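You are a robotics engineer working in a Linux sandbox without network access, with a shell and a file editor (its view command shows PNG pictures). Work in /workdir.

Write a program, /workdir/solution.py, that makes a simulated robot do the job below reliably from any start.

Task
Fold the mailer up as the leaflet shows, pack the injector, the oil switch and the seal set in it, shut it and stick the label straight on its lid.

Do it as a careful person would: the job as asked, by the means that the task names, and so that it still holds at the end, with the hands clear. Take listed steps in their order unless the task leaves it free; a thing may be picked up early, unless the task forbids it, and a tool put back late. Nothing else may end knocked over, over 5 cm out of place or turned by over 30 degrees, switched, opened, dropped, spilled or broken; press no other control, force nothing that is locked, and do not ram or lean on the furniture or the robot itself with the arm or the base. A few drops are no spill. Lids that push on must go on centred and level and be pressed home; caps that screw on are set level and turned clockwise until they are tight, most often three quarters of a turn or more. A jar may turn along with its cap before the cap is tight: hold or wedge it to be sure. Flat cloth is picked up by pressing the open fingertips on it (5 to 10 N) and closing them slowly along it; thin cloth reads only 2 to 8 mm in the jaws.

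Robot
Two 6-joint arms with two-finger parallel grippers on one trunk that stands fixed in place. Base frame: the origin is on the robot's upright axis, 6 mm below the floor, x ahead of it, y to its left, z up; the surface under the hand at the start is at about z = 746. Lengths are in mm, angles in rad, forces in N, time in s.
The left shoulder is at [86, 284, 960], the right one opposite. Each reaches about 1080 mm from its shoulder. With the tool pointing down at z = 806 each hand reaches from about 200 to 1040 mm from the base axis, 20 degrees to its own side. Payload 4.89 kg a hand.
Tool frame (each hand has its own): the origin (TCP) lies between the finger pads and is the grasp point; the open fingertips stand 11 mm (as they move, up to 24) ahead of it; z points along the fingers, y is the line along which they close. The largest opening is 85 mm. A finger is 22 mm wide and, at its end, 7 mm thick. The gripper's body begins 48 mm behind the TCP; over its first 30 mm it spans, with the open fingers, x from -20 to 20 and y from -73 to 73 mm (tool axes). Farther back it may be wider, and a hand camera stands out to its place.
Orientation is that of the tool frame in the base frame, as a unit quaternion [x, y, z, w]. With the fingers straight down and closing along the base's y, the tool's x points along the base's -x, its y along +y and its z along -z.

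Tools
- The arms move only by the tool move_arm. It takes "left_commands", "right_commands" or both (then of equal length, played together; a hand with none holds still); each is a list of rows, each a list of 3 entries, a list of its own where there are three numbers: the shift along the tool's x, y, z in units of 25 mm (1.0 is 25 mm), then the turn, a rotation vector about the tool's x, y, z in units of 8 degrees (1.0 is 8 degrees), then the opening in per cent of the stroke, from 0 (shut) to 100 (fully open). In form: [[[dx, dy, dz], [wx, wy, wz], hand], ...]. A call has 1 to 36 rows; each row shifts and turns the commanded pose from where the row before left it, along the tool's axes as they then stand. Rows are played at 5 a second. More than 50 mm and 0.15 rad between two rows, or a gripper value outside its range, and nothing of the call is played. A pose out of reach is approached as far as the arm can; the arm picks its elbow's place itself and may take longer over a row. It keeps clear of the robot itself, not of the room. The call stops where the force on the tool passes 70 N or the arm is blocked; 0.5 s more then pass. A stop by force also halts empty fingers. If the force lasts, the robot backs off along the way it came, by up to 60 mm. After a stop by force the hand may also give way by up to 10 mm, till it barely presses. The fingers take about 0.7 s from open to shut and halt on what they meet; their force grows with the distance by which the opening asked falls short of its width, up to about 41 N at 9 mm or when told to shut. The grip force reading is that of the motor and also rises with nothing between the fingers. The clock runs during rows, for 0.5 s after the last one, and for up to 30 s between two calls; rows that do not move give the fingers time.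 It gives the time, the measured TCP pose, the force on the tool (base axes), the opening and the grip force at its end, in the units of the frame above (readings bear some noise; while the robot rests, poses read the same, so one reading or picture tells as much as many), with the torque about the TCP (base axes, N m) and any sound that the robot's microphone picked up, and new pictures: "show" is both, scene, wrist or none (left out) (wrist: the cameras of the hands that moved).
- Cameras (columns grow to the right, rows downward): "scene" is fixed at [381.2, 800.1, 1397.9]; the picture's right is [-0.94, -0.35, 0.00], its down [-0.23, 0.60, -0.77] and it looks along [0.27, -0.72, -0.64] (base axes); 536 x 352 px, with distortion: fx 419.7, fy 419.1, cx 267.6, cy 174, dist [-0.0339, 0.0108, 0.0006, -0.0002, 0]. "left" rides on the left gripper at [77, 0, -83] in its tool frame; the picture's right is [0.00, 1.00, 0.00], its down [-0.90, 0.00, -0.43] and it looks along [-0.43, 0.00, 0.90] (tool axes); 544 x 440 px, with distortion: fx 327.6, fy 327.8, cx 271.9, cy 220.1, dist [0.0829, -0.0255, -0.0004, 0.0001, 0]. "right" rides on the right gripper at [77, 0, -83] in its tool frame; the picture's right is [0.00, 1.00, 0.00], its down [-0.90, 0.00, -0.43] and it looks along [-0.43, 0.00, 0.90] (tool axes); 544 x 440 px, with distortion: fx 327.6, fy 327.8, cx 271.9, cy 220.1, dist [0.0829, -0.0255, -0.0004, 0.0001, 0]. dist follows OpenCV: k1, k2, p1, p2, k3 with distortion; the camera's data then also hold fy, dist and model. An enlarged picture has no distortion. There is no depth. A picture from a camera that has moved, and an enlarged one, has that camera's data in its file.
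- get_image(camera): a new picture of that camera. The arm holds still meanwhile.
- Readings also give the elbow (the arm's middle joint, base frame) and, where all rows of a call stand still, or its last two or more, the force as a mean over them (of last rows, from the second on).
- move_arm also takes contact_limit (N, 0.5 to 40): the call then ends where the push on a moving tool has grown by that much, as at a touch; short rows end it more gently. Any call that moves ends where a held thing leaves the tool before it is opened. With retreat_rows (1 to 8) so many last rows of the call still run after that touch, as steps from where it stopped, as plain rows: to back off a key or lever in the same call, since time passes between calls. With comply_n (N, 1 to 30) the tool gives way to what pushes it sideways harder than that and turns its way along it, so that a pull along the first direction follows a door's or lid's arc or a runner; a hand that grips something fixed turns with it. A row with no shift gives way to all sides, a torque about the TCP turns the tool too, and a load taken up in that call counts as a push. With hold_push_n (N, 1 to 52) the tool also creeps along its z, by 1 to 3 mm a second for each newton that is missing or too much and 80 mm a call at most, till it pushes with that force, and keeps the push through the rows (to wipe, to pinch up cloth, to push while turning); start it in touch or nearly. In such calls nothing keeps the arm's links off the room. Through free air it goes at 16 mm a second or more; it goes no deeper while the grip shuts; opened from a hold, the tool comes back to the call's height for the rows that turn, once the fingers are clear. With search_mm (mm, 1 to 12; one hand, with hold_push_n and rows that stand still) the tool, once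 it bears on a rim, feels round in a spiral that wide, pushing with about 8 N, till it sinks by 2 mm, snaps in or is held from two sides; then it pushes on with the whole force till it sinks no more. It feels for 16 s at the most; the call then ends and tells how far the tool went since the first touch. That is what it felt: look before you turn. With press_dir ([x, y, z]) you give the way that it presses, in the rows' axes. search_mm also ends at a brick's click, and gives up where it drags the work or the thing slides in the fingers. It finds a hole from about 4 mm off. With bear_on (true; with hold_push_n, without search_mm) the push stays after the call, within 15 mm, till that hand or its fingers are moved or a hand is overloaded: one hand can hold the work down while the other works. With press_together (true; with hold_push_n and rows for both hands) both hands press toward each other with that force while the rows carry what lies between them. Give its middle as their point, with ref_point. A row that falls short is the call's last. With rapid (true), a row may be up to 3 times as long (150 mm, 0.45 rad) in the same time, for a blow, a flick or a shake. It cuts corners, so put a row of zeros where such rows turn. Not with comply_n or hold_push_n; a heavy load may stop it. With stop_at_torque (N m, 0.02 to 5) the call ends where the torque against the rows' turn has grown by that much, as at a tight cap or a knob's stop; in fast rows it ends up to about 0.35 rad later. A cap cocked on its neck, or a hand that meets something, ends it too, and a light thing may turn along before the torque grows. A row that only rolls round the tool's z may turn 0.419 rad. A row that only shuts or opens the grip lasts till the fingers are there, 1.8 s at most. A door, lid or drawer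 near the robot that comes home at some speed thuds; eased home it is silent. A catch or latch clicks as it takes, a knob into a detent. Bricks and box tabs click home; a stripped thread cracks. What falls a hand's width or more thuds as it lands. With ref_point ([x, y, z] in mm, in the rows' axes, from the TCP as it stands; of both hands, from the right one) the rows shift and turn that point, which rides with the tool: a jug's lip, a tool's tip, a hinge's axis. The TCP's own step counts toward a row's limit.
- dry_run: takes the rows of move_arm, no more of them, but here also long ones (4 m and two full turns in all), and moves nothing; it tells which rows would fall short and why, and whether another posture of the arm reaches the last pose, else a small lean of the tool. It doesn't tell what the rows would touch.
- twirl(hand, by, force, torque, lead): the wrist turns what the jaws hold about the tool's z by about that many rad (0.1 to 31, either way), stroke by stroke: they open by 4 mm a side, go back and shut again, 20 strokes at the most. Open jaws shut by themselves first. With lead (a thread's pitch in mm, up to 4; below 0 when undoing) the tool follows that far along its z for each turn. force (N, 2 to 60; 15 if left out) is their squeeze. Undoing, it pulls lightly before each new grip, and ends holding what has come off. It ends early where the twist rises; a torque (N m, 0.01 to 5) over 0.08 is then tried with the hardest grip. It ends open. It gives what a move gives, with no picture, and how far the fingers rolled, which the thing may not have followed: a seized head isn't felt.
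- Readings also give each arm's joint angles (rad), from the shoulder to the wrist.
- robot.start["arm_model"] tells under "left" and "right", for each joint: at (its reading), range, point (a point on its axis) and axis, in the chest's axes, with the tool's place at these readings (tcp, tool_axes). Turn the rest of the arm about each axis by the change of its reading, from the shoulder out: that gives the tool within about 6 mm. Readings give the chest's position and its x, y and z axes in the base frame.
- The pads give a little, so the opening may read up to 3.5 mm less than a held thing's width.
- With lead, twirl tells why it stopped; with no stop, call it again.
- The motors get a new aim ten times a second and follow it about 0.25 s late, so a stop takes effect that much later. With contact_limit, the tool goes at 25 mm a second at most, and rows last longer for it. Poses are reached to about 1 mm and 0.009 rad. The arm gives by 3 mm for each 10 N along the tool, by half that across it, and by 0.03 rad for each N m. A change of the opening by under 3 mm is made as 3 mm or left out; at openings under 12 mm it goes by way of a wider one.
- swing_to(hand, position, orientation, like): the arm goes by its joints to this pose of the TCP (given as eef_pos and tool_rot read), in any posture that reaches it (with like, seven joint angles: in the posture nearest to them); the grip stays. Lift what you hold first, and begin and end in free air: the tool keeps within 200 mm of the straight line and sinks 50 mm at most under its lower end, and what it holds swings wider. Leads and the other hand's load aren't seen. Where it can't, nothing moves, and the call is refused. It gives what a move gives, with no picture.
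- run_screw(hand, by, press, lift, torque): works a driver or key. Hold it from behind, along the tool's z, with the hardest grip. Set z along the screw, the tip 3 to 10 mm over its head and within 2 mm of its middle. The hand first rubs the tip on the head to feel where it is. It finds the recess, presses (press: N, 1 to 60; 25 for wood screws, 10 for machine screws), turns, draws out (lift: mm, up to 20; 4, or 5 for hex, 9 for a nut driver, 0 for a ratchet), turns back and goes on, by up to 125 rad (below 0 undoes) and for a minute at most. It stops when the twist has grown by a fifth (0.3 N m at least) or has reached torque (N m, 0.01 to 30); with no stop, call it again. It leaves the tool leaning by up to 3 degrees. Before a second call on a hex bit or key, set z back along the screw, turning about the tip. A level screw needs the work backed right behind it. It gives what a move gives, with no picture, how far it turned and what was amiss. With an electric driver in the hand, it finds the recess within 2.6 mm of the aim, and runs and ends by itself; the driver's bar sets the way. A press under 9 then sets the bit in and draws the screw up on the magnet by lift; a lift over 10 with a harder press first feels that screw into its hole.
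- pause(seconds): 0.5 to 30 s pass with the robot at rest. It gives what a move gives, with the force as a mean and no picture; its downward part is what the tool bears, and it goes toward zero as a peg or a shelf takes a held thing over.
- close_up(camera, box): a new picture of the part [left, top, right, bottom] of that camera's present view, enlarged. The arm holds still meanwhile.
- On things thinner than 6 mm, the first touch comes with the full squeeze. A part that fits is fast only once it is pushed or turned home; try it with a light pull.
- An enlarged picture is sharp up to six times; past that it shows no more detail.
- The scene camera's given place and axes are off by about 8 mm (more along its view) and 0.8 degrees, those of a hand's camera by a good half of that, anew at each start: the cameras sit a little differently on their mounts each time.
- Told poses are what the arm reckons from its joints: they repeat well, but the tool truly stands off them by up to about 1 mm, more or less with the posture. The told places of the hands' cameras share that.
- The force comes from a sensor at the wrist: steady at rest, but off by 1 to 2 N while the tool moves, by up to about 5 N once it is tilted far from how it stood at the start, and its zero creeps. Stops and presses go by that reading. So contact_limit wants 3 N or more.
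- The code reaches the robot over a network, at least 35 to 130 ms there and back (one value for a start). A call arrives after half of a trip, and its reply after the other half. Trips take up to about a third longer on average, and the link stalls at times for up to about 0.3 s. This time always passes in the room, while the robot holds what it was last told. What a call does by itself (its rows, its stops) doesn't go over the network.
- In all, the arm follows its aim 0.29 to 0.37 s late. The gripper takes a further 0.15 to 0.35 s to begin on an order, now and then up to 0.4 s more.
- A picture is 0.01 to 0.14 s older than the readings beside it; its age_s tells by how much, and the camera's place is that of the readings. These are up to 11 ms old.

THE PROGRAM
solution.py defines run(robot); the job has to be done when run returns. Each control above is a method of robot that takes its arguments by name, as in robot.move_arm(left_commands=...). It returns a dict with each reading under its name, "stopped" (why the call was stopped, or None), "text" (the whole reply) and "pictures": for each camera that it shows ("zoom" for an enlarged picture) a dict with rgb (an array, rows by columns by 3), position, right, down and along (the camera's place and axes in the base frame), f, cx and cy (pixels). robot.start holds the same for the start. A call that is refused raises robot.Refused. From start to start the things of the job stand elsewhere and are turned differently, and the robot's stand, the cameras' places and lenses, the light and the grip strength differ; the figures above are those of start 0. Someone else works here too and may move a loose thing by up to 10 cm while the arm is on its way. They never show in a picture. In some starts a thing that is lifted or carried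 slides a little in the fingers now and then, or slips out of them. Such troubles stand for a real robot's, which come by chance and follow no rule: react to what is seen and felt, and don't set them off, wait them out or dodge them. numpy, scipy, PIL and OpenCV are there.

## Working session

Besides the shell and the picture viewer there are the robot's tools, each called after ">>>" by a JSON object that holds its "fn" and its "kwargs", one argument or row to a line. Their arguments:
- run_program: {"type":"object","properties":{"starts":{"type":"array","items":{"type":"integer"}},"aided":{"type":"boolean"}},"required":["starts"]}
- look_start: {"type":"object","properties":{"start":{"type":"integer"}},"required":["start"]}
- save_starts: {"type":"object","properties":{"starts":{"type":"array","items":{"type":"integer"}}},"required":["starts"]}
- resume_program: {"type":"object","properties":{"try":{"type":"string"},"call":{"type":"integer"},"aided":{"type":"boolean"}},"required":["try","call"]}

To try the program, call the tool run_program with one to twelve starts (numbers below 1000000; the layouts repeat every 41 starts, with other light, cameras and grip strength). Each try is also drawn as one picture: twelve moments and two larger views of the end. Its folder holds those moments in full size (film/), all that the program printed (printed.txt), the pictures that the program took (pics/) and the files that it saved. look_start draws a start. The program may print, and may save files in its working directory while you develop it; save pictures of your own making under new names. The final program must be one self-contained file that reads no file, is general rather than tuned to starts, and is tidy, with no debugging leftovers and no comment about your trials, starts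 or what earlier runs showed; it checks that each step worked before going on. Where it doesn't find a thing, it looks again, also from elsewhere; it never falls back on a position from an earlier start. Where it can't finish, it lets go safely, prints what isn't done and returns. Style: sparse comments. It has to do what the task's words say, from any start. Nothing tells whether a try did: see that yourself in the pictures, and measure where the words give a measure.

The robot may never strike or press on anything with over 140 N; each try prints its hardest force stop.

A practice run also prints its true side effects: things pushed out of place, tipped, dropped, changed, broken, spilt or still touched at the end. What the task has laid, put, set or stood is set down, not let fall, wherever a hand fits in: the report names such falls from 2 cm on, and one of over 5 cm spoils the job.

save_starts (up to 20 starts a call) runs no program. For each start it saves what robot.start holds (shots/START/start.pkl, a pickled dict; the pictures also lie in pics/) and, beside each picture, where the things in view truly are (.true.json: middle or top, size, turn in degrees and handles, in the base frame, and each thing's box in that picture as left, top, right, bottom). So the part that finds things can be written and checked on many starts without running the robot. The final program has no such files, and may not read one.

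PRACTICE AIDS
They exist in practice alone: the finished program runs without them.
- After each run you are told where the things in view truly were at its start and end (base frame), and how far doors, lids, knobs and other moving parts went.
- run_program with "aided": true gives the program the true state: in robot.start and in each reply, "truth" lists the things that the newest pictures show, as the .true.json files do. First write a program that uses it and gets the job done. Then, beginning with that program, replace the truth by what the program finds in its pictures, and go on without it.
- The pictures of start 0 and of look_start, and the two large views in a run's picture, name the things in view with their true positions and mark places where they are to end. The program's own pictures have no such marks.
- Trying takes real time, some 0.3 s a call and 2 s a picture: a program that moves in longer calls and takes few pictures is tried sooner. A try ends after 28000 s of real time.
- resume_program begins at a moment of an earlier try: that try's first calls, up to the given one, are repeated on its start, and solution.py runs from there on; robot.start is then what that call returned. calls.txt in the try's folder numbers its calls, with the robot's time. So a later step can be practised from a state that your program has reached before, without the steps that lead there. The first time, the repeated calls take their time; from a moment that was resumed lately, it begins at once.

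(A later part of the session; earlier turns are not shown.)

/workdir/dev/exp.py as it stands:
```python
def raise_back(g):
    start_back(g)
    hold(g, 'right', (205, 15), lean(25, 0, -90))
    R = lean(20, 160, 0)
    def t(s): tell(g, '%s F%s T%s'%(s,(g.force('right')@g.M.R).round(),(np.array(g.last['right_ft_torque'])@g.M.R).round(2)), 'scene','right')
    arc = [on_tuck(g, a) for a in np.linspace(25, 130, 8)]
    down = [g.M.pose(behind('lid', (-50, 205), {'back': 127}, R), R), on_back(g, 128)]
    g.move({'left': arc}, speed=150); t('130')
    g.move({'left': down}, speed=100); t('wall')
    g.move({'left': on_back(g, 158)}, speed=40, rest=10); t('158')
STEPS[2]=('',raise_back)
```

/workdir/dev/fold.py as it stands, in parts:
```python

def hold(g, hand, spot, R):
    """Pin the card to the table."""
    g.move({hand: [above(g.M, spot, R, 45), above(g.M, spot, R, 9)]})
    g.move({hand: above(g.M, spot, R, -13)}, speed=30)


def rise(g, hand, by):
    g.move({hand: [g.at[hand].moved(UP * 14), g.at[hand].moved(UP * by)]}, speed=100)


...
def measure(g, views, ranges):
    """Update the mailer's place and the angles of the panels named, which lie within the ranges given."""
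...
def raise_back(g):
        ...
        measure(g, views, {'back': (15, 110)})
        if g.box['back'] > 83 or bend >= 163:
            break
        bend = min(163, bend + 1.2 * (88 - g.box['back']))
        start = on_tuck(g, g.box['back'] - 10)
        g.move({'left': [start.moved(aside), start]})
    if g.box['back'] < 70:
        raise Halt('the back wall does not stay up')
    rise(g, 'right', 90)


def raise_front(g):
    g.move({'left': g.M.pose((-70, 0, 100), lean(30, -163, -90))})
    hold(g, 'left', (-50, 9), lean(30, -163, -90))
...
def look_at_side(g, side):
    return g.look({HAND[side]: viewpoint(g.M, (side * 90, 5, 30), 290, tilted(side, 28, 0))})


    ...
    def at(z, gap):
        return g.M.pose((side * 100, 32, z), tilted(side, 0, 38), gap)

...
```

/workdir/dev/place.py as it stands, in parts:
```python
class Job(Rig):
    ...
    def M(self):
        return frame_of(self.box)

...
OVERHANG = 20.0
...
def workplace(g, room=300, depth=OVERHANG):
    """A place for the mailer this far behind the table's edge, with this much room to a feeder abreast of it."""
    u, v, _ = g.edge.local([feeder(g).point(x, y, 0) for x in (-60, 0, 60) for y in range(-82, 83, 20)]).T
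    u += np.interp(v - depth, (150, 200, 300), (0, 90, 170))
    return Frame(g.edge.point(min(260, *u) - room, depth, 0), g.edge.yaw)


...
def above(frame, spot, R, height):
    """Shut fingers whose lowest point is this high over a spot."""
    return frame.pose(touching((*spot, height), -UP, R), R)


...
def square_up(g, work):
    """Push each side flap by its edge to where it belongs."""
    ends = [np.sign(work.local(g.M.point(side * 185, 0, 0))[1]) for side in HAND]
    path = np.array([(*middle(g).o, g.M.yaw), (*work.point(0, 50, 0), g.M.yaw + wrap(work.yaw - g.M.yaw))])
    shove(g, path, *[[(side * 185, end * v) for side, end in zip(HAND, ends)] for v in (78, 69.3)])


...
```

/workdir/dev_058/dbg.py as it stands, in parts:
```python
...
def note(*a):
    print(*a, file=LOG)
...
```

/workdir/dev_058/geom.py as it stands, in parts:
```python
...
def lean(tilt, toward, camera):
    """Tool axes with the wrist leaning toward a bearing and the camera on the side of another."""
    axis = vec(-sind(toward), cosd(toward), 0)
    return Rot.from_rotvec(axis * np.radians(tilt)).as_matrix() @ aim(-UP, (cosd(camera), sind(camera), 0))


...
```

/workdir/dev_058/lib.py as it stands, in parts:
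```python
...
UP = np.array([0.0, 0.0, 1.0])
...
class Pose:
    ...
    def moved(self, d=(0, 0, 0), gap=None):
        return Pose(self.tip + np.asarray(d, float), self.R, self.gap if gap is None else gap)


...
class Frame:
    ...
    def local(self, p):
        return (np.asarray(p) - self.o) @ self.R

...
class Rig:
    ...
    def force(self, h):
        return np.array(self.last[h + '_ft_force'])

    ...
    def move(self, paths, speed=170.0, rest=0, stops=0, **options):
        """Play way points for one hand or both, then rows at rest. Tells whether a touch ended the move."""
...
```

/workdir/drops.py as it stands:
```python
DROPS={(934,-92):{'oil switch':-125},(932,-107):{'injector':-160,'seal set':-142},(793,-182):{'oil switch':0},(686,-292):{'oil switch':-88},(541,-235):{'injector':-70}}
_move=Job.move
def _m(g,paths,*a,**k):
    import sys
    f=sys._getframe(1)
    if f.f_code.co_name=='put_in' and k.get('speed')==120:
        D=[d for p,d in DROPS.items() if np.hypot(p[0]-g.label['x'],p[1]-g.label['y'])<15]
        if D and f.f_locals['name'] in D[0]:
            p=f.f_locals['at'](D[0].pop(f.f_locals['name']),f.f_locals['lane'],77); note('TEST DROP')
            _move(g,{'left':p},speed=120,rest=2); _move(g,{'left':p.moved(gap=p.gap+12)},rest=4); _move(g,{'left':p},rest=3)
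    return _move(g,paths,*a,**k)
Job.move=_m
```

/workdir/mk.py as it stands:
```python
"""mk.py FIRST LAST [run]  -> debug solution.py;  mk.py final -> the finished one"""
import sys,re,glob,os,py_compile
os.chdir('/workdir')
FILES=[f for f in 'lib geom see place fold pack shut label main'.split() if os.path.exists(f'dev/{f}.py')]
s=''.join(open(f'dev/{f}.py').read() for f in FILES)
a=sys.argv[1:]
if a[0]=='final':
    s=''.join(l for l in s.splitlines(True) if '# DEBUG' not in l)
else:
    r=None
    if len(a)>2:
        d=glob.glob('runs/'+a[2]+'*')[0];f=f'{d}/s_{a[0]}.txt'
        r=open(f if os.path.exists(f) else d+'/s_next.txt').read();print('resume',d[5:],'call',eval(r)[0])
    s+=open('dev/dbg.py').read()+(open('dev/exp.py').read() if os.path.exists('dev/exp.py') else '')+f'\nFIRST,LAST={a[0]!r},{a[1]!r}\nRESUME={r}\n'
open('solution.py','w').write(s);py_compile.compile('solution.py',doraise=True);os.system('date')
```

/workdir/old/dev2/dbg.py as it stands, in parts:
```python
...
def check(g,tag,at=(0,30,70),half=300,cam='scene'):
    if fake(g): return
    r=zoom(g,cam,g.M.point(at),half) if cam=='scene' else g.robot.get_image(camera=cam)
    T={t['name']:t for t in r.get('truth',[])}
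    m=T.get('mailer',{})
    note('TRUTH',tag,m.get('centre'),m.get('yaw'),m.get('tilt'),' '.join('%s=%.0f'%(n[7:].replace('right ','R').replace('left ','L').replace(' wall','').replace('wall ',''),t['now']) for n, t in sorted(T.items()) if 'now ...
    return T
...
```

>>> {"fn": "resume_program", "kwargs": {
  "try": "061_start35",
  "call": 35,
  "aided": true
}}

```text
start 35: the program ran to its end; ended at 95 s after 25 calls; force stops 0; side effects: sk mailer back is still touched; sk mailer right inner is still touched; picture: runs/063_start35/film.png
truly, at the start (base frame, mm): mailer middle [691.0, 162.0, 737.0], turned -132.0 degrees; injector middle [765.0, 514.0, 746.0], turned -37.0 degrees; mailer inside top [694.0, 160.0, 738.0], turned -132.0 degrees; oil switch middle [595.0, 409.0, 751.0], turned -49.0 degrees; seal set middle [922.0, 445.0, 746.0], turned 107.0 degrees; label middle [686.0, -292.0, 810.0], turned -56.0 degrees; mailer right inner wall middle [557.0, 13.0, 737.0], turned to 0.0 degrees (shut 90.0, open 0.0); mailer right wall top middle [579.0, 38.0, 737.0], turned to 0.0 degrees (shut 90.0, open 0.0); mailer right outer wall middle [602.0, 63.0, 737.0], turned to 0.0 degrees (shut 90.0, open 0.0); mailer right back ear middle [673.0, 7.0, 737.0], turned to 0.0 degrees (shut 90.0, open 0.0); mailer right front ear middle [539.0, 128.0, 737.0], turned to -0.0 degrees (shut 90.0, open 0.0); mailer right lid wing middle [751.0, -46.0, 737.0], turned to 0.0 degrees (shut 90.0, open 0.0); mailer front wall middle [623.0, 224.0, 737.0], turned to 0.0 degrees (shut 90.0, open 0.0); mailer left front ear middle [709.0, 318.0, 737.0], turned to -0.0 degrees (shut 90.0, open 0.0); mailer back wall middle [760.0, 101.0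, 737.0], turned to -0.0 degrees (shut 90.0, open 0.0); label feeder middle [716.0, -271.0, 773.0], turned -56.0 degrees
truly, at the end (base frame, mm): mailer middle [557.0, 95.0, 737.0], turned -90.0 degrees; injector middle [765.0, 514.0, 746.0], turned -37.0 degrees; mailer inside top [561.0, 95.0, 738.0], turned -90.0 degrees; seal set middle [922.0, 445.0, 746.0], turned 107.0 degrees; label middle [686.0, -292.0, 810.0], turned -56.0 degrees; mailer back wall middle [594.0, 95.0, 755.0], turned to 144.2 degrees (shut 90.0, open 0.0); mailer right inner wall middle [558.0, -106.0, 737.0], turned to 0.4 degrees (shut 90.0, open 0.0); mailer right wall top middle [558.0, -73.0, 737.0], turned to -0.3 degrees (shut 90.0, open 0.0); mailer lid middle [520.0, 95.0, 807.0], turned to 0.9 degrees (shut 90.0, open 0.0); mailer right outer wall middle [558.0, -39.0, 737.0], turned to 0.0 degrees (shut 90.0, open 0.0); mailer right back ear middle [600.0, -31.0, 760.0], turned to -16.9 degrees (shut 90.0, open 0.0); mailer right lid wing middle [520.0, -20.0, 807.0], turned to 0.0 degrees (shut 90.0, open 0.0); mailer front wall middle [465.0, 94.0, 736.0], turned to -0.2 degrees (shut 90.0, open 0.0); mailer left lid wing middle [518.0, 209.0, 807.0], turned to 0.0 degrees (shut 90.0, open 0.0); mailer right front ear middle [467.0, -33.0, 737.0], turned to -0.0 degrees (shut 90.0, open 0.0); mailer tuck flap middle [448.0, 94.0, 856.0], turned to 1.2 degrees (shut 90.0, open 0.0)
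truly, parts that move: mailer right inner wall turns from 90 (shut) to 0 (open) degrees: 0 at the start, 0 to 0.4 on the way, 0.4 at the end; mailer right wall top turns from 90 (shut) to 0 (open) degrees: 0 at the start, -0.4 to 0 on the way, -0.3 at the end; mailer right outer wall turns from 90 (shut) to 0 (open) degrees: 0 at the start, 0 to 0 on the way, 0 at the end; mailer right back ear turns from 90 (shut) to 0 (open) degrees: 0 at the start, -16.9 to 0 on the way, -16.9 at the end; mailer right front ear turns from 90 (shut) to 0 (open) degrees: -0 at the start, -0 to -0 on the way, -0 at the end; mailer right lid wing turns from 90 (shut) to 0 (open) degrees: 0 at the start, 0 to 0 on the way, 0 at the end; mailer front wall turns from 90 (shut) to 0 (open) degrees: 0 at the start, -0.2 to 0 on the way, -0.2 at the end; mailer left front ear turns from 90 (shut) to 0 (open) degrees: -0 at the start, -0 to -0 on the way, -0 at the end
```

```bash
cd /workdir && tail -9 runs/063*/log.txt | cut -c1-170
```

```text
t=84.6 | r 198,14,3 e -1,-1,13 F 0,-8,32 g 0.0
t=88.2 | l -69,-52,160 e 0,-1,1 F 2,2,1 g 0.0
SEE 130 F[ 1. -7. 32.] T[-0.25  0.08  0.03] err -0.3,-1.3,1.0 -2.1d t0 | lid=8
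t=91.1 | l 1,43,37 e -1,0,1 F -2,3,2 g 0.0
SEE wall F[-1. -7. 32.] T[-0.26  0.11  0.07] err -0.3,-1.3,1.0 -2.1d t0 | back=125
t=94.5 | l 1,33,25 e -1,3,7 F -2,7,14 g 0.0
SEE 158 F[ 0. -7. 32.] T[-0.22  0.07  0.03] err -0.3,-1.3,1.0 -2.1d t0 | Lbe=-16 Rbe=-16 back=144
DONE 57 t=94
SEE end err -0.3,-1.3,1.0 -2.1d t0 | Lbe=-16 Rbe=-17 back=144
```

View /tmp/a.png

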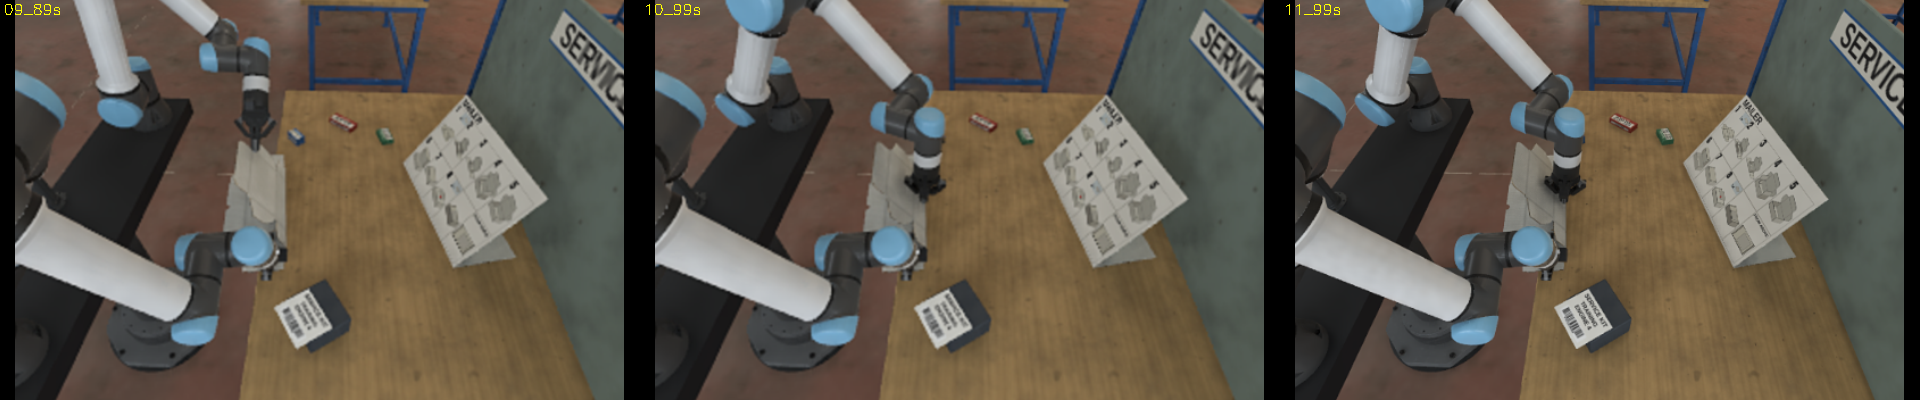

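```bash
cd /workdir/runs; ls 063_start35/film | tr '\n' ' '; python3 - <<'E'
from PIL import Image
import glob
F=['061_start35/film/09_89s.png','061_start35/film/10_99s.png']+sorted(glob.glob('063_start35/pics/*scene.png'))[-4:-1:2]
W=Image.new('RGB',(1600,480))
for i,f in enumerate(F):
    im=Image.open(f).convert('RGB')
    if 'film' in f: im=im.crop((15,0,624,400)).resize((536,352),Image.LANCZOS)
    W.paste(im.crop((165,115,265,235)).resize((400,480),Image.BICUBIC),(400*i,0))
W.save('/tmp/a.png')
E
```

```text
00_59s.png 01_65s.png 02_72s.png 03_77s.png 04_77s.png 05_83s.png 06_88s.png 07_88s.png 08_91s.png 09_95s.png 10_95s.png 11_95s.png 
```

View /tmp/a.png

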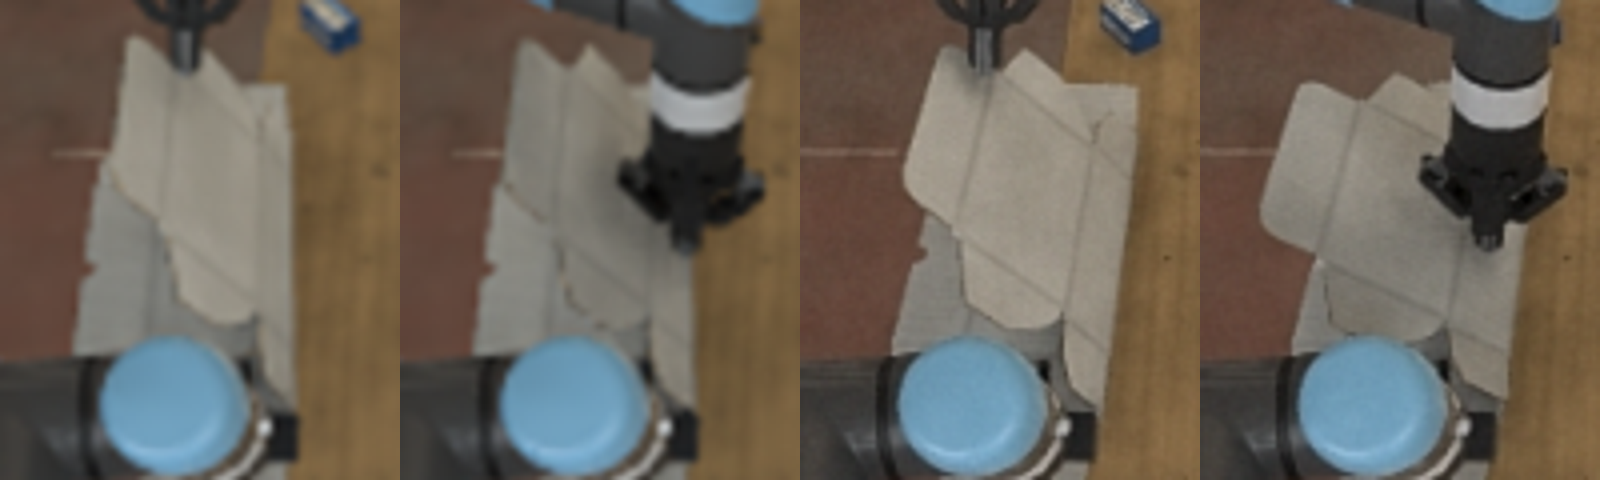

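```bash
cd /workdir && python3 - <<'E'
s=open('dev/fold.py').read()
s=s.replace("""    hold(g, 'right', (205, 15), lean(25, 0, -90))
""","""    hold(g, 'right', (205, 15), lean(25, 0, -90), 48)
""").replace('''def hold(g, hand, spot, R):
    """Pin the card to the table."""''','''def hold(g, hand, spot, R, force=25):
    """Pin the card to the table with at least about this force."""''').replace("""    g.move({hand: above(g.M, spot, R, -13)}, speed=30)
""","""    g.move({hand: above(g.M, spot, R, -13)}, speed=30)
    if g.force(hand)[2] < force:
        g.move({hand: g.at[hand].moved(UP * max(-9, (g.force(hand)[2] - force) / 2.3))}, speed=30)
""").replace("g.move({'left': arc}, speed=150)","g.move({'left': arc}, speed=100)").replace("""    rise(g, 'right', 90)
""","""    rise(g, 'right', 90)
    if g.edge.local(g.M.o)[1] < OVERHANG - 9:
        square_up(g, workplace(g, depth=OVERHANG + 4))
        measure(g, look_at_side(g, -1), {})
""")
open('dev/fold.py','w').write(s)
E
cp drops.py dev/exp.py; cat >> dev/exp.py <<'E'
_hold=hold
def hold(g,hand,spot,R,force=25):
    _hold(g,hand,spot,R,force)
    if force>40 and np.hypot(686-g.label['x'],-292-g.label['y'])<15: g.move({hand:above(g.M,spot,R,-7)})
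E
python3 mk.py raise_back raise_front 061_start35
```

```text
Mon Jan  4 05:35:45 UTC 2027
resume 061_start35 call 35
```

>>> {"fn": "resume_program", "kwargs": {
  "try": "061_start35",
  "call": 35,
  "aided": true
}}

```text
start 35: the program ran to its end; ended at 150 s after 40 calls; force stops 0; side effects: sk mailer is still touched; picture: runs/064_start35/film.png
truly, at the start (base frame, mm): mailer middle [691.0, 162.0, 737.0], turned -132.0 degrees; injector middle [765.0, 514.0, 746.0], turned -37.0 degrees; mailer inside top [694.0, 160.0, 738.0], turned -132.0 degrees; oil switch middle [595.0, 409.0, 751.0], turned -49.0 degrees; seal set middle [922.0, 445.0, 746.0], turned 107.0 degrees; label middle [686.0, -292.0, 810.0], turned -56.0 degrees; mailer right inner wall middle [557.0, 13.0, 737.0], turned to 0.0 degrees (shut 90.0, open 0.0); mailer right wall top middle [579.0, 38.0, 737.0], turned to 0.0 degrees (shut 90.0, open 0.0); mailer right outer wall middle [602.0, 63.0, 737.0], turned to 0.0 degrees (shut 90.0, open 0.0); mailer right back ear middle [673.0, 7.0, 737.0], turned to 0.0 degrees (shut 90.0, open 0.0); mailer right front ear middle [539.0, 128.0, 737.0], turned to -0.0 degrees (shut 90.0, open 0.0); mailer right lid wing middle [751.0, -46.0, 737.0], turned to 0.0 degrees (shut 90.0, open 0.0); mailer front wall middle [623.0, 224.0, 737.0], turned to 0.0 degrees (shut 90.0, open 0.0); mailer left front ear middle [709.0, 318.0, 737.0], turned to -0.0 degrees (shut 90.0, open 0.0); mailer back wall middle [760.0, 101.0, 737.0], turned to -0.0 degrees (shut 90.0, open 0.0); label feeder middle [716.0, -271.0, 773.0], turned -56.0 degrees
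truly, at the end (base frame, mm): mailer middle [556.0, 95.0, 737.0], turned -87.0 degrees; injector middle [765.0, 514.0, 746.0], turned -37.0 degrees; mailer inside top [560.0, 95.0, 738.0], turned -87.0 degrees; oil switch middle [595.0, 409.0, 751.0], turned -49.0 degrees; seal set middle [922.0, 445.0, 746.0], turned 107.0 degrees; label middle [686.0, -292.0, 810.0], turned -56.0 degrees; mailer back wall middle [620.0, 98.0, 767.0], turned to 84.1 degrees (shut 90.0, open 0.0); mailer left outer wall middle [549.0, 229.0, 737.0], turned to 0.0 degrees (shut 90.0, open 0.0); mailer left back ear middle [617.0, 225.0, 765.0], turned to -8.5 degrees (shut 90.0, open 0.0); mailer front wall middle [491.0, 92.0, 767.0], turned to 84.5 degrees (shut 90.0, open 0.0); mailer left front ear middle [482.0, 218.0, 765.0], turned to -7.0 degrees (shut 90.0, open 0.0); mailer left wall top middle [547.0, 263.0, 737.0], turned to 0.0 degrees (shut 90.0, open 0.0); mailer right lid wing middle [634.0, -16.0, 858.0], turned to 0.0 degrees (shut 90.0, open 0.0); mailer lid middle [628.0, 99.0, 857.0], turned to 1.2 degrees (shut 90.0, open 0.0); mailer left lid wing middle [622.0, 213.0, 858.0], turned to 0.0 degrees (shut 90.0, open 0.0); mailer left inner wall middle [545.0, 296.0, 737.0], turned to -0.0 degrees (shut 90.0, open 0.0)
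truly, parts that move: mailer right inner wall turns from 90 (shut) to 0 (open) degrees: 0 at the start, 0 to 0.3 on the way, 0.2 at the end; mailer right wall top turns from 90 (shut) to 0 (open) degrees: 0 at the start, -0.3 to 0 on the way, -0.2 at the end; mailer right outer wall turns from 90 (shut) to 0 (open) degrees: 0 at the start, 0 to 0 on the way, 0 at the end; mailer right back ear turns from 90 (shut) to 0 (open) degrees: 0 at the start, -22.9 to 0 on the way, -8.5 at the end; mailer right front ear turns from 90 (shut) to 0 (open) degrees: -0 at the start, -18.7 to -0 on the way, -7 at the end; mailer right lid wing turns from 90 (shut) to 0 (open) degrees: 0 at the start, 0 to 0 on the way, 0 at the end; mailer front wall turns from 90 (shut) to 0 (open) degrees: 0 at the start, -0.2 to 143 on the way, 84.5 at the end; mailer left front ear turns from 90 (shut) to 0 (open) degrees: -0 at the start, -18.7 to -0 on the way, -7 at the end
```

```bash
cd /workdir && grep -E "SEE|HALT|CRASH|DONE|STAGE|r (19|20)[0-9],1" runs/064*/log.txt | cut -c1-150
```

```text
STAGE raise_back 35 t=59
SEE up err -0.3,-1.3,1.0 -2.1d t0 | back=67 lid=11
t=83.1 | r 198,14,13 e 0,-1,1 F -1,0,0 g 0.0
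t=84.6 | r 198,14,3 e 0,-1,13 F 0,-8,32 g 0.0
t=85.6 | r 198,14,3 e 0,-1,20 F 0,-12,48 g 0.0
t=86.5 | r 198,14,4 e 0,-1,7 F 2,-4,18 g 0.0
SEE held 158 err -0.3,-3.3,1.0 -1.1d t0 | Lbe=-23 Rbe=-23 back=146
SEE measure 0.74 err -1.2,-0.6,1.0 0.3d t0 back=85/85 Rbe=-10/-8 Lbe=-9/? | 
STAGE raise_front 61 t=118
SEE held 158 err -1.0,3.4,1.0 1.3d t0 | Lbe=-8 Lfe=-19 Rfe=-19 back=84 front=143
SEE measure 0.96 err 0.1,-0.1,1.0 -0.0d t0 front=84/84 Rfe=-7/? Lfe=-6/-7 Rfe=-7/? Lfe=-6/? | Lbe=-8 back=84
DONE 72 t=149
SEE end err 0.1,-0.1,1.0 -0.0d t0 | Lbe=-8 Lfe=-7 back=84 front=84
```

```bash
cd /workdir && cp drops.py dev/exp.py; cat >> dev/exp.py <<'E'
_rise=rise
def rise(g,hand,by):
    _rise(g,hand,by)
    if by==90 and np.hypot(686-g.label['x'],-292-g.label['y'])<15:
        w=workplace(g,depth=-3); square_up(g,Frame(w.o,w.yaw+5)); note('TEST SWING'); measure(g, look_at_side(g, -1), {}); note('TEST',g.edge.local(g.M.o),g.M.yaw-g.edge.yaw)
E
python3 mk.py survey stick_label
```

```text
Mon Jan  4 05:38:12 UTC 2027
```

>>> {"fn": "run_program", "kwargs": {
  "starts": [26,27,31,30,35,16],
  "aided": true
}}

```text
start 26: the program ran to its end; ended at 717 s after 386 calls; force stops 0; side effects: none; picture: runs/065_start26/film.png
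truly, at the start (base frame, mm): mailer middle [657.0, -31.0, 740.0], turned 133.0 degrees; injector middle [799.0, 291.0, 750.0], turned -172.0 degrees; mailer inside top [654.0, -33.0, 742.0], turned 133.0 degrees; oil switch middle [559.0, 369.0, 755.0], turned 84.0 degrees; seal set middle [599.0, 279.0, 750.0], turned -131.0 degrees; label middle [667.0, -337.0, 814.0], turned -91.0 degrees; mailer back wall middle [589.0, -94.0, 740.0], turned to -0.0 degrees (shut 90.0, open 0.0); mailer lid middle [523.0, -155.0, 740.0], turned to -0.0 degrees (shut 90.0, open 0.0); mailer right lid wing middle [444.0, -72.0, 740.0], turned to 0.0 degrees (shut 90.0, open 0.0); mailer right back ear middle [503.0, 0.0, 740.0], turned to 0.0 degrees (shut 90.0, open 0.0); mailer tuck flap middle [460.0, -215.0, 740.0], turned to -0.0 degrees (shut 90.0, open 0.0); mailer left lid wing middle [601.0, -240.0, 740.0], turned to 0.0 degrees (shut 90.0, open 0.0); mailer left back ear middle [677.0, -186.0, 740.0], turned to 0.0 degrees (shut 90.0, open 0.0); mailer right outer wall middle [565.0, 67.0, 740.0], turned to 0.0 degrees (shut 90.0, open 0.0); mailer left outer wall middle [748.0, -129.0, 740.0], turned to 0.0 degrees (shut 90.0, open 0.0); mailer right wall top middle [542.0, 92.0, 740.0], turned to 0.0 degrees (shut 90.0, open 0.0)
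truly, at the end (base frame, mm): label middle [626.0, -58.0, 801.0], turned -92.0 degrees; mailer right wall top middle [619.0, -136.0, 801.0], turned to 88.3 degrees (shut 90.0, open 0.0); mailer left wall top middle [628.0, 64.0, 801.0], turned to 94.6 degrees (shut 90.0, open 0.0); mailer left lid wing middle [628.0, 55.0, 776.0], turned to 92.3 degrees (shut 90.0, open 0.0); mailer right lid wing middle [620.0, -127.0, 776.0], turned to 91.3 degrees (shut 90.0, open 0.0); mailer left outer wall middle [628.0, 67.0, 771.0], turned to 89.6 degrees (shut 90.0, open 0.0); mailer right outer wall middle [619.0, -139.0, 771.0], turned to 89.6 degrees (shut 90.0, open 0.0); mailer right inner wall middle [619.0, -132.0, 771.0], turned to 91.0 degrees (shut 90.0, open 0.0); mailer left inner wall middle [627.0, 60.0, 771.0], turned to 84.7 degrees (shut 90.0, open 0.0); mailer lid middle [624.0, -36.0, 799.0], turned to 91.5 degrees (shut 90.0, open 0.0); label feeder middle [704.0, -338.0, 776.0], turned -91.0 degrees; mailer front wall middle [562.0, -33.0, 770.0], turned to 89.5 degrees (shut 90.0, open 0.0); mailer tuck flap middle [565.0, -33.0, 769.0], turned to 88.1 degrees (shut 90.0, open 0.0); mailer back wall middle [684.0, -39.0, 771.0], turned to 90.7 degrees (shut 90.0, open 0.0)
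truly, parts that move: mailer back wall turns from 90 (shut) to 0 (open) degrees: -0 at the start, -0.8 to 145.8 on the way, 90.7 at the end; mailer lid turns from 90 (shut) to 0 (open) degrees: -0 at the start, -2.7 to 91.5 on the way, 91.5 at the end; mailer right lid wing turns from 90 (shut) to 0 (open) degrees: 0 at the start, 0 to 155.2 on the way, 91.3 at the end; mailer right back ear turns from 90 (shut) to 0 (open) degrees: 0 at the start, -22.3 to 153.8 on the way, 89.5 at the end; mailer tuck flap turns from 90 (shut) to 0 (open) degrees: -0 at the start, -0.2 to 120.7 on the way, 88.1 at the end; mailer left lid wing turns from 90 (shut) to 0 (open) degrees: 0 at the start, -0.1 to 156.5 on the way, 92.3 at the end; mailer left back ear turns from 90 (shut) to 0 (open) degrees: 0 at the start, -22.3 to 154.4 on the way, 89.5 at the end; mailer right outer wall turns from 90 (shut) to 0 (open) degrees: 0 at the start, -0.5 to 90.4 on the way, 89.6 at the end

start 27: the program ran to its end; ended at 492 s after 269 calls; force stops 0; side effects: none; picture: runs/065_start27/film.png
truly, at the start (base frame, mm): mailer middle [745.0, 158.0, 740.0], turned -84.0 degrees; injector middle [957.0, 548.0, 749.0], turned 146.0 degrees; mailer inside top [749.0, 159.0, 741.0], turned -84.0 degrees; oil switch middle [946.0, 392.0, 754.0], turned 94.0 degrees; seal set middle [707.0, 469.0, 749.0], turned -134.0 degrees; label middle [934.0, -92.0, 813.0], turned -59.0 degrees; mailer right front ear middle [668.0, 22.0, 740.0], turned to -0.0 degrees (shut 90.0, open 0.0); mailer right inner wall middle [766.0, -42.0, 740.0], turned to 0.0 degrees (shut 90.0, open 0.0); mailer right wall top middle [762.0, -9.0, 740.0], turned to 0.0 degrees (shut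 90.0, open 0.0); mailer right outer wall middle [759.0, 25.0, 740.0], turned to 0.0 degrees (shut 90.0, open 0.0); mailer front wall middle [653.0, 149.0, 740.0], turned to 0.0 degrees (shut 90.0, open 0.0); mailer left inner wall middle [724.0, 358.0, 740.0], turned to 0.0 degrees (shut 90.0, open 0.0); mailer right back ear middle [848.0, 41.0, 740.0], turned to 0.0 degrees (shut 90.0, open 0.0); mailer left wall top middle [727.0, 325.0, 740.0], turned to 0.0 degrees (shut 90.0, open 0.0); mailer left front ear middle [641.0, 275.0, 740.0], turned to -0.0 degrees (shut 90.0, open 0.0); mailer left outer wall middle [731.0, 291.0, 740.0], turned to 0.0 degrees (shut 90.0, open 0.0)
truly, at the end (base frame, mm): mailer middle [670.0, 19.0, 740.0], turned -88.0 degrees; injector middle [699.0, 43.0, 752.0], turned 92.0 degrees; mailer inside top [674.0, 20.0, 741.0], turned -88.0 degrees; oil switch middle [709.0, 182.0, 754.0], turned -179.0 degrees; seal set middle [707.0, 469.0, 749.0], turned -134.0 degrees; label middle [934.0, -92.0, 813.0], turned -59.0 degrees; mailer left lid wing middle [731.0, 136.0, 862.0], turned to -1.5 degrees (shut 90.0, open 0.0); mailer tuck flap middle [737.0, 22.0, 948.0], turned to 1.1 degrees (shut 90.0, open 0.0); mailer right lid wing middle [738.0, -93.0, 862.0], turned to 0.0 degrees (shut 90.0, open 0.0); mailer lid middle [734.0, 21.0, 861.0], turned to -1.4 degrees (shut 90.0, open 0.0); mailer right wall top middle [673.0, -81.0, 801.0], turned to 86.6 degrees (shut 90.0, open 0.0); mailer left wall top middle [667.0, 120.0, 801.0], turned to 93.0 degrees (shut 90.0, open 0.0); mailer right inner wall middle [673.0, -77.0, 771.0], turned to 92.7 degrees (shut 90.0, open 0.0); mailer right outer wall middle [673.0, -84.0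, 771.0], turned to 89.5 degrees (shut 90.0, open 0.0); mailer left back ear middle [701.0, 121.0, 770.0], turned to 89.5 degrees (shut 90.0, open 0.0); mailer left outer wall middle [667.0, 123.0, 771.0], turned to 89.6 degrees (shut 90.0, open 0.0)
truly, parts that move: mailer right front ear turns from 90 (shut) to 0 (open) degrees: -0 at the start, -21.4 to 153.6 on the way, 89.5 at the end; mailer right inner wall turns from 90 (shut) to 0 (open) degrees: 0 at the start, 0 to 121.5 on the way, 92.7 at the end; mailer right wall top turns from 90 (shut) to 0 (open) degrees: 0 at the start, -0.5 to 92.3 on the way, 86.6 at the end; mailer right outer wall turns from 90 (shut) to 0 (open) degrees: 0 at the start, 0 to 90.4 on the way, 89.5 at the end; mailer front wall turns from 90 (shut) to 0 (open) degrees: 0 at the start, -0.7 to 144 on the way, 89.4 at the end; mailer left inner wall turns from 90 (shut) to 0 (open) degrees: 0 at the start, -0.1 to 110.3 on the way, 86.3 at the end; mailer right back ear turns from 90 (shut) to 0 (open) degrees: 0 at the start, -23.3 to 151 on the way, 89.5 at the end; mailer left wall top turns from 90 (shut) to 0 (open) degrees: 0 at the start, 0 to 98.4 on the way, 93 at the end

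start 31: the program ran to its end; ended at 802 s after 427 calls; force stops 0; side effects: none; picture: runs/065_start31/film.png
truly, at the start (base frame, mm): mailer middle [693.0, 138.0, 746.0], turned -75.0 degrees; injector middle [842.0, 542.0, 755.0], turned 91.0 degrees; mailer inside top [697.0, 139.0, 747.0], turned -75.0 degrees; oil switch middle [755.0, 573.0, 760.0], turned -101.0 degrees; seal set middle [648.0, 499.0, 755.0], turned 30.0 degrees; label middle [932.0, -107.0, 819.0], turned -89.0 degrees; mailer right front ear middle [638.0, -8.0, 746.0], turned to -0.0 degrees (shut 90.0, open 0.0); mailer front wall middle [604.0, 114.0, 746.0], turned to 0.0 degrees (shut 90.0, open 0.0); mailer right outer wall middle [728.0, 9.0, 746.0], turned to 0.0 degrees (shut 90.0, open 0.0); mailer right wall top middle [736.0, -24.0, 746.0], turned to 0.0 degrees (shut 90.0, open 0.0); mailer right inner wall middle [745.0, -56.0, 746.0], turned to 0.0 degrees (shut 90.0, open 0.0); mailer right back ear middle [813.0, 39.0, 746.0], turned to 0.0 degrees (shut 90.0, open 0.0); mailer left front ear middle [572.0, 238.0, 746.0], turned to -0.0 degrees (shut 90.0, open 0.0); mailer back wall middle [782.0, 162.0, 746.0], turned to -0.0 degrees (shut 90.0, open 0.0); mailer left inner wall middle [640.0, 333.0, 746.0], turned to 0.0 degrees (shut 90.0, open 0.0); mailer left outer wall middle [658.0, 268.0, 746.0], turned to 0.0 degrees (shut 90.0, open 0.0)
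truly, at the end (base frame, mm): label middle [660.0, 30.0, 806.0], turned -83.0 degrees; mailer left wall top middle [642.0, 150.0, 807.0], turned to 93.6 degrees (shut 90.0, open 0.0); mailer right wall top middle [668.0, -48.0, 807.0], turned to 82.0 degrees (shut 90.0, open 0.0); mailer left lid wing middle [644.0, 140.0, 782.0], turned to 94.6 degrees (shut 90.0, open 0.0); mailer left outer wall middle [641.0, 154.0, 777.0], turned to 89.6 degrees (shut 90.0, open 0.0); mailer right lid wing middle [667.0, -40.0, 782.0], turned to 90.4 degrees (shut 90.0, open 0.0); mailer right outer wall middle [668.0, -52.0, 777.0], turned to 89.6 degrees (shut 90.0, open 0.0); mailer left inner wall middle [642.0, 146.0, 776.0], turned to 85.7 degrees (shut 90.0, open 0.0); mailer right inner wall middle [667.0, -45.0, 778.0], turned to 97.3 degrees (shut 90.0, open 0.0); mailer lid middle [655.0, 51.0, 805.0], turned to 91.5 degrees (shut 90.0, open 0.0); mailer front wall middle [593.0, 43.0, 776.0], turned to 89.5 degrees (shut 90.0, open 0.0); mailer tuck flap middle [597.0, 43.0, 775.0], turned to 88.1 degrees (shut 90.0, open 0.0); mailer back wall middle [715.0, 59.0, 777.0], turned to 90.7 degrees (shut 90.0, open 0.0); label feeder middle [969.0, -106.0, 782.0], turned -89.0 degrees
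truly, parts that move: mailer right front ear turns from 90 (shut) to 0 (open) degrees: -0 at the start, -26.1 to 152.7 on the way, 89.5 at the end; mailer front wall turns from 90 (shut) to 0 (open) degrees: 0 at the start, -0.3 to 145.7 on the way, 89.5 at the end; mailer right outer wall turns from 90 (shut) to 0 (open) degrees: 0 at the start, 0 to 90.7 on the way, 89.6 at the end; mailer right wall top turns from 90 (shut) to 0 (open) degrees: 0 at the start, -0.5 to 92.6 on the way, 82 at the end; mailer right inner wall turns from 90 (shut) to 0 (open) degrees: 0 at the start, 0 to 118.4 on the way, 97.3 at the end; mailer right back ear turns from 90 (shut) to 0 (open) degrees: 0 at the start, -23.9 to 153.2 on the way, 89.5 at the end; mailer left front ear turns from 90 (shut) to 0 (open) degrees: -0 at the start, -26.1 to 155.7 on the way, 89.5 at the end; mailer back wall turns from 90 (shut) to 0 (open) degrees: -0 at the start, -0.9 to 146.3 on the way, 90.7 at the end

start 30: the program ran to its end; ended at 606 s after 337 calls; force stops 0; side effects: oil switch was let fall 5 cm into its place; picture: runs/065_start30/film.png
truly, at the start (base frame, mm): mailer middle [572.0, 107.0, 744.0], turned -113.0 degrees; injector middle [665.0, 444.0, 754.0], turned 143.0 degrees; mailer inside top [576.0, 105.0, 746.0], turned -113.0 degrees; oil switch middle [504.0, 522.0, 759.0], turned -89.0 degrees; seal set middle [542.0, 418.0, 754.0], turned 47.0 degrees; label middle [793.0, -182.0, 818.0], turned -104.0 degrees; mailer right outer wall middle [520.0, -17.0, 744.0], turned to 0.0 degrees (shut 90.0, open 0.0); mailer right back ear middle [606.0, -46.0, 744.0], turned to 0.0 degrees (shut 90.0, open 0.0); mailer right wall top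 middle [507.0, -48.0, 744.0], turned to 0.0 degrees (shut 90.0, open 0.0); mailer right inner wall middle [494.0, -79.0, 744.0], turned to 0.0 degrees (shut 90.0, open 0.0); mailer back wall middle [657.0, 71.0, 744.0], turned to -0.0 degrees (shut 90.0, open 0.0); mailer right front ear middle [439.0, 25.0, 744.0], turned to -0.0 degrees (shut 90.0, open 0.0); mailer right lid wing middle [697.0, -70.0, 744.0], turned to 0.0 degrees (shut 90.0, open 0.0); mailer front wall middle [488.0, 142.0, 744.0], turned to 0.0 degrees (shut 90.0, open 0.0); mailer left front ear middle [538.0, 259.0, 744.0], turned to -0.0 degrees (shut 90.0, open 0.0); mailer lid middle [740.0, 36.0, 744.0], turned to -0.0 degrees (shut 90.0, open 0.0)
truly, at the end (base frame, mm): mailer middle [622.0, 111.0, 744.0], turned -87.0 degrees; injector middle [654.0, 137.0, 757.0], turned 93.0 degrees; mailer inside top [626.0, 111.0, 746.0], turned -87.0 degrees; oil switch middle [607.0, 116.0, 774.0], turned -5.0 degrees; seal set middle [585.0, 130.0, 792.0], turned 93.0 degrees; label middle [793.0, -182.0, 818.0], turned -104.0 degrees; mailer left lid wing middle [620.0, 201.0, 836.0], turned to 94.0 degrees (shut 90.0, open 0.0); mailer right lid wing middle [629.0, 20.0, 836.0], turned to 91.6 degrees (shut 90.0, open 0.0); mailer tuck flap middle [578.0, 109.0, 884.0], turned to 73.0 degrees (shut 90.0, open 0.0); mailer left wall top middle [617.0, 211.0, 805.0], turned to 94.3 degrees (shut 90.0, open 0.0); mailer right wall top middle [626.0, 11.0, 806.0], turned to 89.0 degrees (shut 90.0, open 0.0); mailer lid middle [642.0, 112.0, 851.0], turned to 40.1 degrees (shut 90.0, open 0.0); mailer left outer wall middle [617.0, 214.0, 775.0], turned to 89.6 degrees (shut 90.0, open 0.0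); mailer right outer wall middle [627.0, 7.0, 775.0], turned to 89.5 degrees (shut 90.0, open 0.0); mailer right front ear middle [592.0, 9.0, 774.0], turned to 89.5 degrees (shut 90.0, open 0.0); mailer right inner wall middle [626.0, 14.0, 776.0], turned to 90.3 degrees (shut 90.0, open 0.0)
truly, parts that move: mailer right outer wall turns from 90 (shut) to 0 (open) degrees: 0 at the start, -0.1 to 90.9 on the way, 89.5 at the end; mailer right back ear turns from 90 (shut) to 0 (open) degrees: 0 at the start, -21.5 to 153.2 on the way, 89.5 at the end; mailer right wall top turns from 90 (shut) to 0 (open) degrees: 0 at the start, -0.5 to 93.9 on the way, 89 at the end; mailer right inner wall turns from 90 (shut) to 0 (open) degrees: 0 at the start, 0 to 117.8 on the way, 90.3 at the end; mailer back wall turns from 90 (shut) to 0 (open) degrees: -0 at the start, -0.7 to 145.5 on the way, 91.2 at the end; mailer right front ear turns from 90 (shut) to 0 (open) degrees: -0 at the start, -25.7 to 153.4 on the way, 89.5 at the end; mailer right lid wing turns from 90 (shut) to 0 (open) degrees: 0 at the start, 0 to 155.5 on the way, 91.6 at the end; mailer front wall turns from 90 (shut) to 0 (open) degrees: 0 at the start, -0.2 to 145.6 on the way, 88.9 at the end

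start 35: the program ran to its end; ended at 148 s after 77 calls; force stops 0; side effects: sk mailer flap is still touched; picture: runs/065_start35/film.png
truly, at the start (base frame, mm): mailer middle [691.0, 162.0, 737.0], turned -132.0 degrees; injector middle [765.0, 514.0, 746.0], turned -37.0 degrees; mailer inside top [694.0, 160.0, 738.0], turned -132.0 degrees; oil switch middle [595.0, 409.0, 751.0], turned -49.0 degrees; seal set middle [922.0, 445.0, 746.0], turned 107.0 degrees; label middle [686.0, -292.0, 810.0], turned -56.0 degrees; mailer right inner wall middle [557.0, 13.0, 737.0], turned to 0.0 degrees (shut 90.0, open 0.0); mailer right wall top middle [579.0, 38.0, 737.0], turned to 0.0 degrees (shut 90.0, open 0.0); mailer right outer wall middle [602.0, 63.0, 737.0], turned to 0.0 degrees (shut 90.0, open 0.0); mailer right back ear middle [673.0, 7.0, 737.0], turned to 0.0 degrees (shut 90.0, open 0.0); mailer right front ear middle [539.0, 128.0, 737.0], turned to -0.0 degrees (shut 90.0, open 0.0); mailer right lid wing middle [751.0, -46.0, 737.0], turned to 0.0 degrees (shut 90.0, open 0.0); mailer front wall middle [623.0, 224.0, 737.0], turned to 0.0 degrees (shut 90.0, open 0.0); mailer left front ear middle [709.0, 318.0, 737.0], turned to -0.0 degrees (shut 90.0, open 0.0); mailer back wall middle [760.0, 101.0, 737.0], turned to -0.0 degrees (shut 90.0, open 0.0); label feeder middle [716.0, -271.0, 773.0], turned -56.0 degrees
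truly, at the end (base frame, mm): mailer middle [303.0, -237.0, 92.0], turned -134.0 degrees; injector middle [765.0, 514.0, 746.0], turned -37.0 degrees; mailer inside top [300.0, -235.0, 94.0], turned -134.0 degrees; oil switch middle [595.0, 409.0, 751.0], turned -49.0 degrees; seal set middle [922.0, 445.0, 746.0], turned 107.0 degrees; label middle [686.0, -292.0, 810.0], turned -56.0 degrees; label feeder middle [716.0, -271.0, 773.0], turned -56.0 degrees
truly, parts that move: mailer right inner wall turns from 90 (shut) to 0 (open) degrees: 0 at the start, 0 to 0.6 on the way, 0.2 at the end; mailer right wall top turns from 90 (shut) to 0 (open) degrees: 0 at the start, -0.7 to 0 on the way, -0.7 at the end; mailer right outer wall turns from 90 (shut) to 0 (open) degrees: 0 at the start, -0.1 to 0.5 on the way, 0.3 at the end; mailer right back ear turns from 90 (shut) to 0 (open) degrees: 0 at the start, -19.5 to 0 on the way, -5.2 at the end; mailer right front ear turns from 90 (shut) to 0 (open) degrees: -0 at the start, -1.6 to -0 on the way, -1.5 at the end; mailer right lid wing turns from 90 (shut) to 0 (open) degrees: 0 at the start, 0 to 0 on the way, -0 at the end; mailer front wall turns from 90 (shut) to 0 (open) degrees: 0 at the start, -0.4 to 0 on the way, -0.4 at the end; mailer left front ear turns from 90 (shut) to 0 (open) degrees: -0 at the start, -0 to -0 on the way, 0 at the end

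start 16: the program ran to its end; ended at 802 s after 461 calls; force stops 0; side effects: none; picture: runs/065_start16/film.png
truly, at the start (base frame, mm): mailer middle [742.0, 115.0, 750.0], turned 124.0 degrees; injector middle [841.0, 352.0, 760.0], turned 13.0 degrees; mailer inside top [739.0, 113.0, 752.0], turned 124.0 degrees; oil switch middle [677.0, 372.0, 765.0], turned 125.0 degrees; seal set middle [560.0, 373.0, 760.0], turned -92.0 degrees; label middle [541.0, -235.0, 824.0], turned -119.0 degrees; mailer left lid wing middle [653.0, -82.0, 750.0], turned to 0.0 degrees (shut 90.0, open 0.0); mailer left back ear middle [737.0, -41.0, 750.0], turned to 0.0 degrees (shut 90.0, open 0.0); mailer lid middle [590.0, 14.0, 750.0], turned to -0.0 degrees (shut 90.0, open 0.0); label feeder middle [574.0, -253.0, 786.0], turned -119.0 degrees; mailer tuck flap middle [518.0, -34.0, 750.0], turned to -0.0 degrees (shut 90.0, open 0.0); mailer back wall middle [665.0, 64.0, 750.0], turned to -0.0 degrees (shut 90.0, open 0.0); mailer right inner wall middle [631.0, 282.0, 750.0], turned to 0.0 degrees (shut 90.0, open 0.0); mailer right wall top middle [649.0, 255.0, 750.0], turned to 0.0 degrees (shut 90.0, open 0.0); mailer left outer wall middle [816.0, 3.0, 750.0], turned to 0.0 degrees (shut 90.0, open 0.0); mailer left wall top middle [835.0, -25.0, 750.0], turned to 0.0 degrees (shut 90.0, open 0.0)
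truly, at the end (base frame, mm): mailer middle [610.0, 64.0, 750.0], turned -94.0 degrees; injector middle [587.0, 25.0, 763.0], turned -93.0 degrees; oil switch middle [604.0, 110.0, 770.0], turned 173.0 degrees; label middle [541.0, -235.0, 824.0], turned -119.0 degrees; mailer right wall top middle [603.0, -36.0, 812.0], turned to 84.6 degrees (shut 90.0, open 0.0); mailer left wall top middle [617.0, 164.0, 811.0], turned to 94.7 degrees (shut 90.0, open 0.0); mailer right lid wing middle [599.0, -26.0, 804.0], turned to 93.5 degrees (shut 90.0, open 0.0); mailer left lid wing middle [613.0, 156.0, 804.0], turned to 91.4 degrees (shut 90.0, open 0.0); mailer right outer wall middle [603.0, -39.0, 781.0], turned to 89.6 degrees (shut 90.0, open 0.0); mailer right inner wall middle [603.0, -32.0, 782.0], turned to 94.7 degrees (shut 90.0, open 0.0); mailer left outer wall middle [618.0, 167.0, 781.0], turned to 89.6 degrees (shut 90.0, open 0.0); mailer left inner wall middle [617.0, 160.0, 781.0], turned to 84.6 degrees (shut 90.0, open 0.0); mailer lid middle [612.0, 64.0, 826.0], turned to 75.1 degrees (shut 90.0, open 0.0); label feeder middle [574.0, -253.0, 786.0], turned -119.0 degrees; mailer tuck flap middle [553.0, 68.0, 813.0], turned to 100.5 degrees (shut 90.0, open 0.0); mailer front wall middle [549.0, 69.0, 781.0], turned to 89.4 degrees (shut 90.0, open 0.0)
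truly, parts that move: mailer left lid wing turns from 90 (shut) to 0 (open) degrees: 0 at the start, -0.1 to 155.1 on the way, 91.4 at the end; mailer left back ear turns from 90 (shut) to 0 (open) degrees: 0 at the start, -24.3 to 154.5 on the way, 89.5 at the end; mailer lid turns from 90 (shut) to 0 (open) degrees: -0 at the start, -1.2 to 75.9 on the way, 75.1 at the end; mailer tuck flap turns from 90 (shut) to 0 (open) degrees: -0 at the start, -0 to 122.1 on the way, 100.5 at the end; mailer back wall turns from 90 (shut) to 0 (open) degrees: -0 at the start, -0.8 to 146.5 on the way, 91 at the end; mailer right inner wall turns from 90 (shut) to 0 (open) degrees: 0 at the start, 0 to 117 on the way, 94.7 at the end; mailer right wall top turns from 90 (shut) to 0 (open) degrees: 0 at the start, -0.6 to 93.4 on the way, 84.6 at the end; mailer left outer wall turns from 90 (shut) to 0 (open) degrees: 0 at the start, 0 to 90.3 on the way, 89.6 at the end
```

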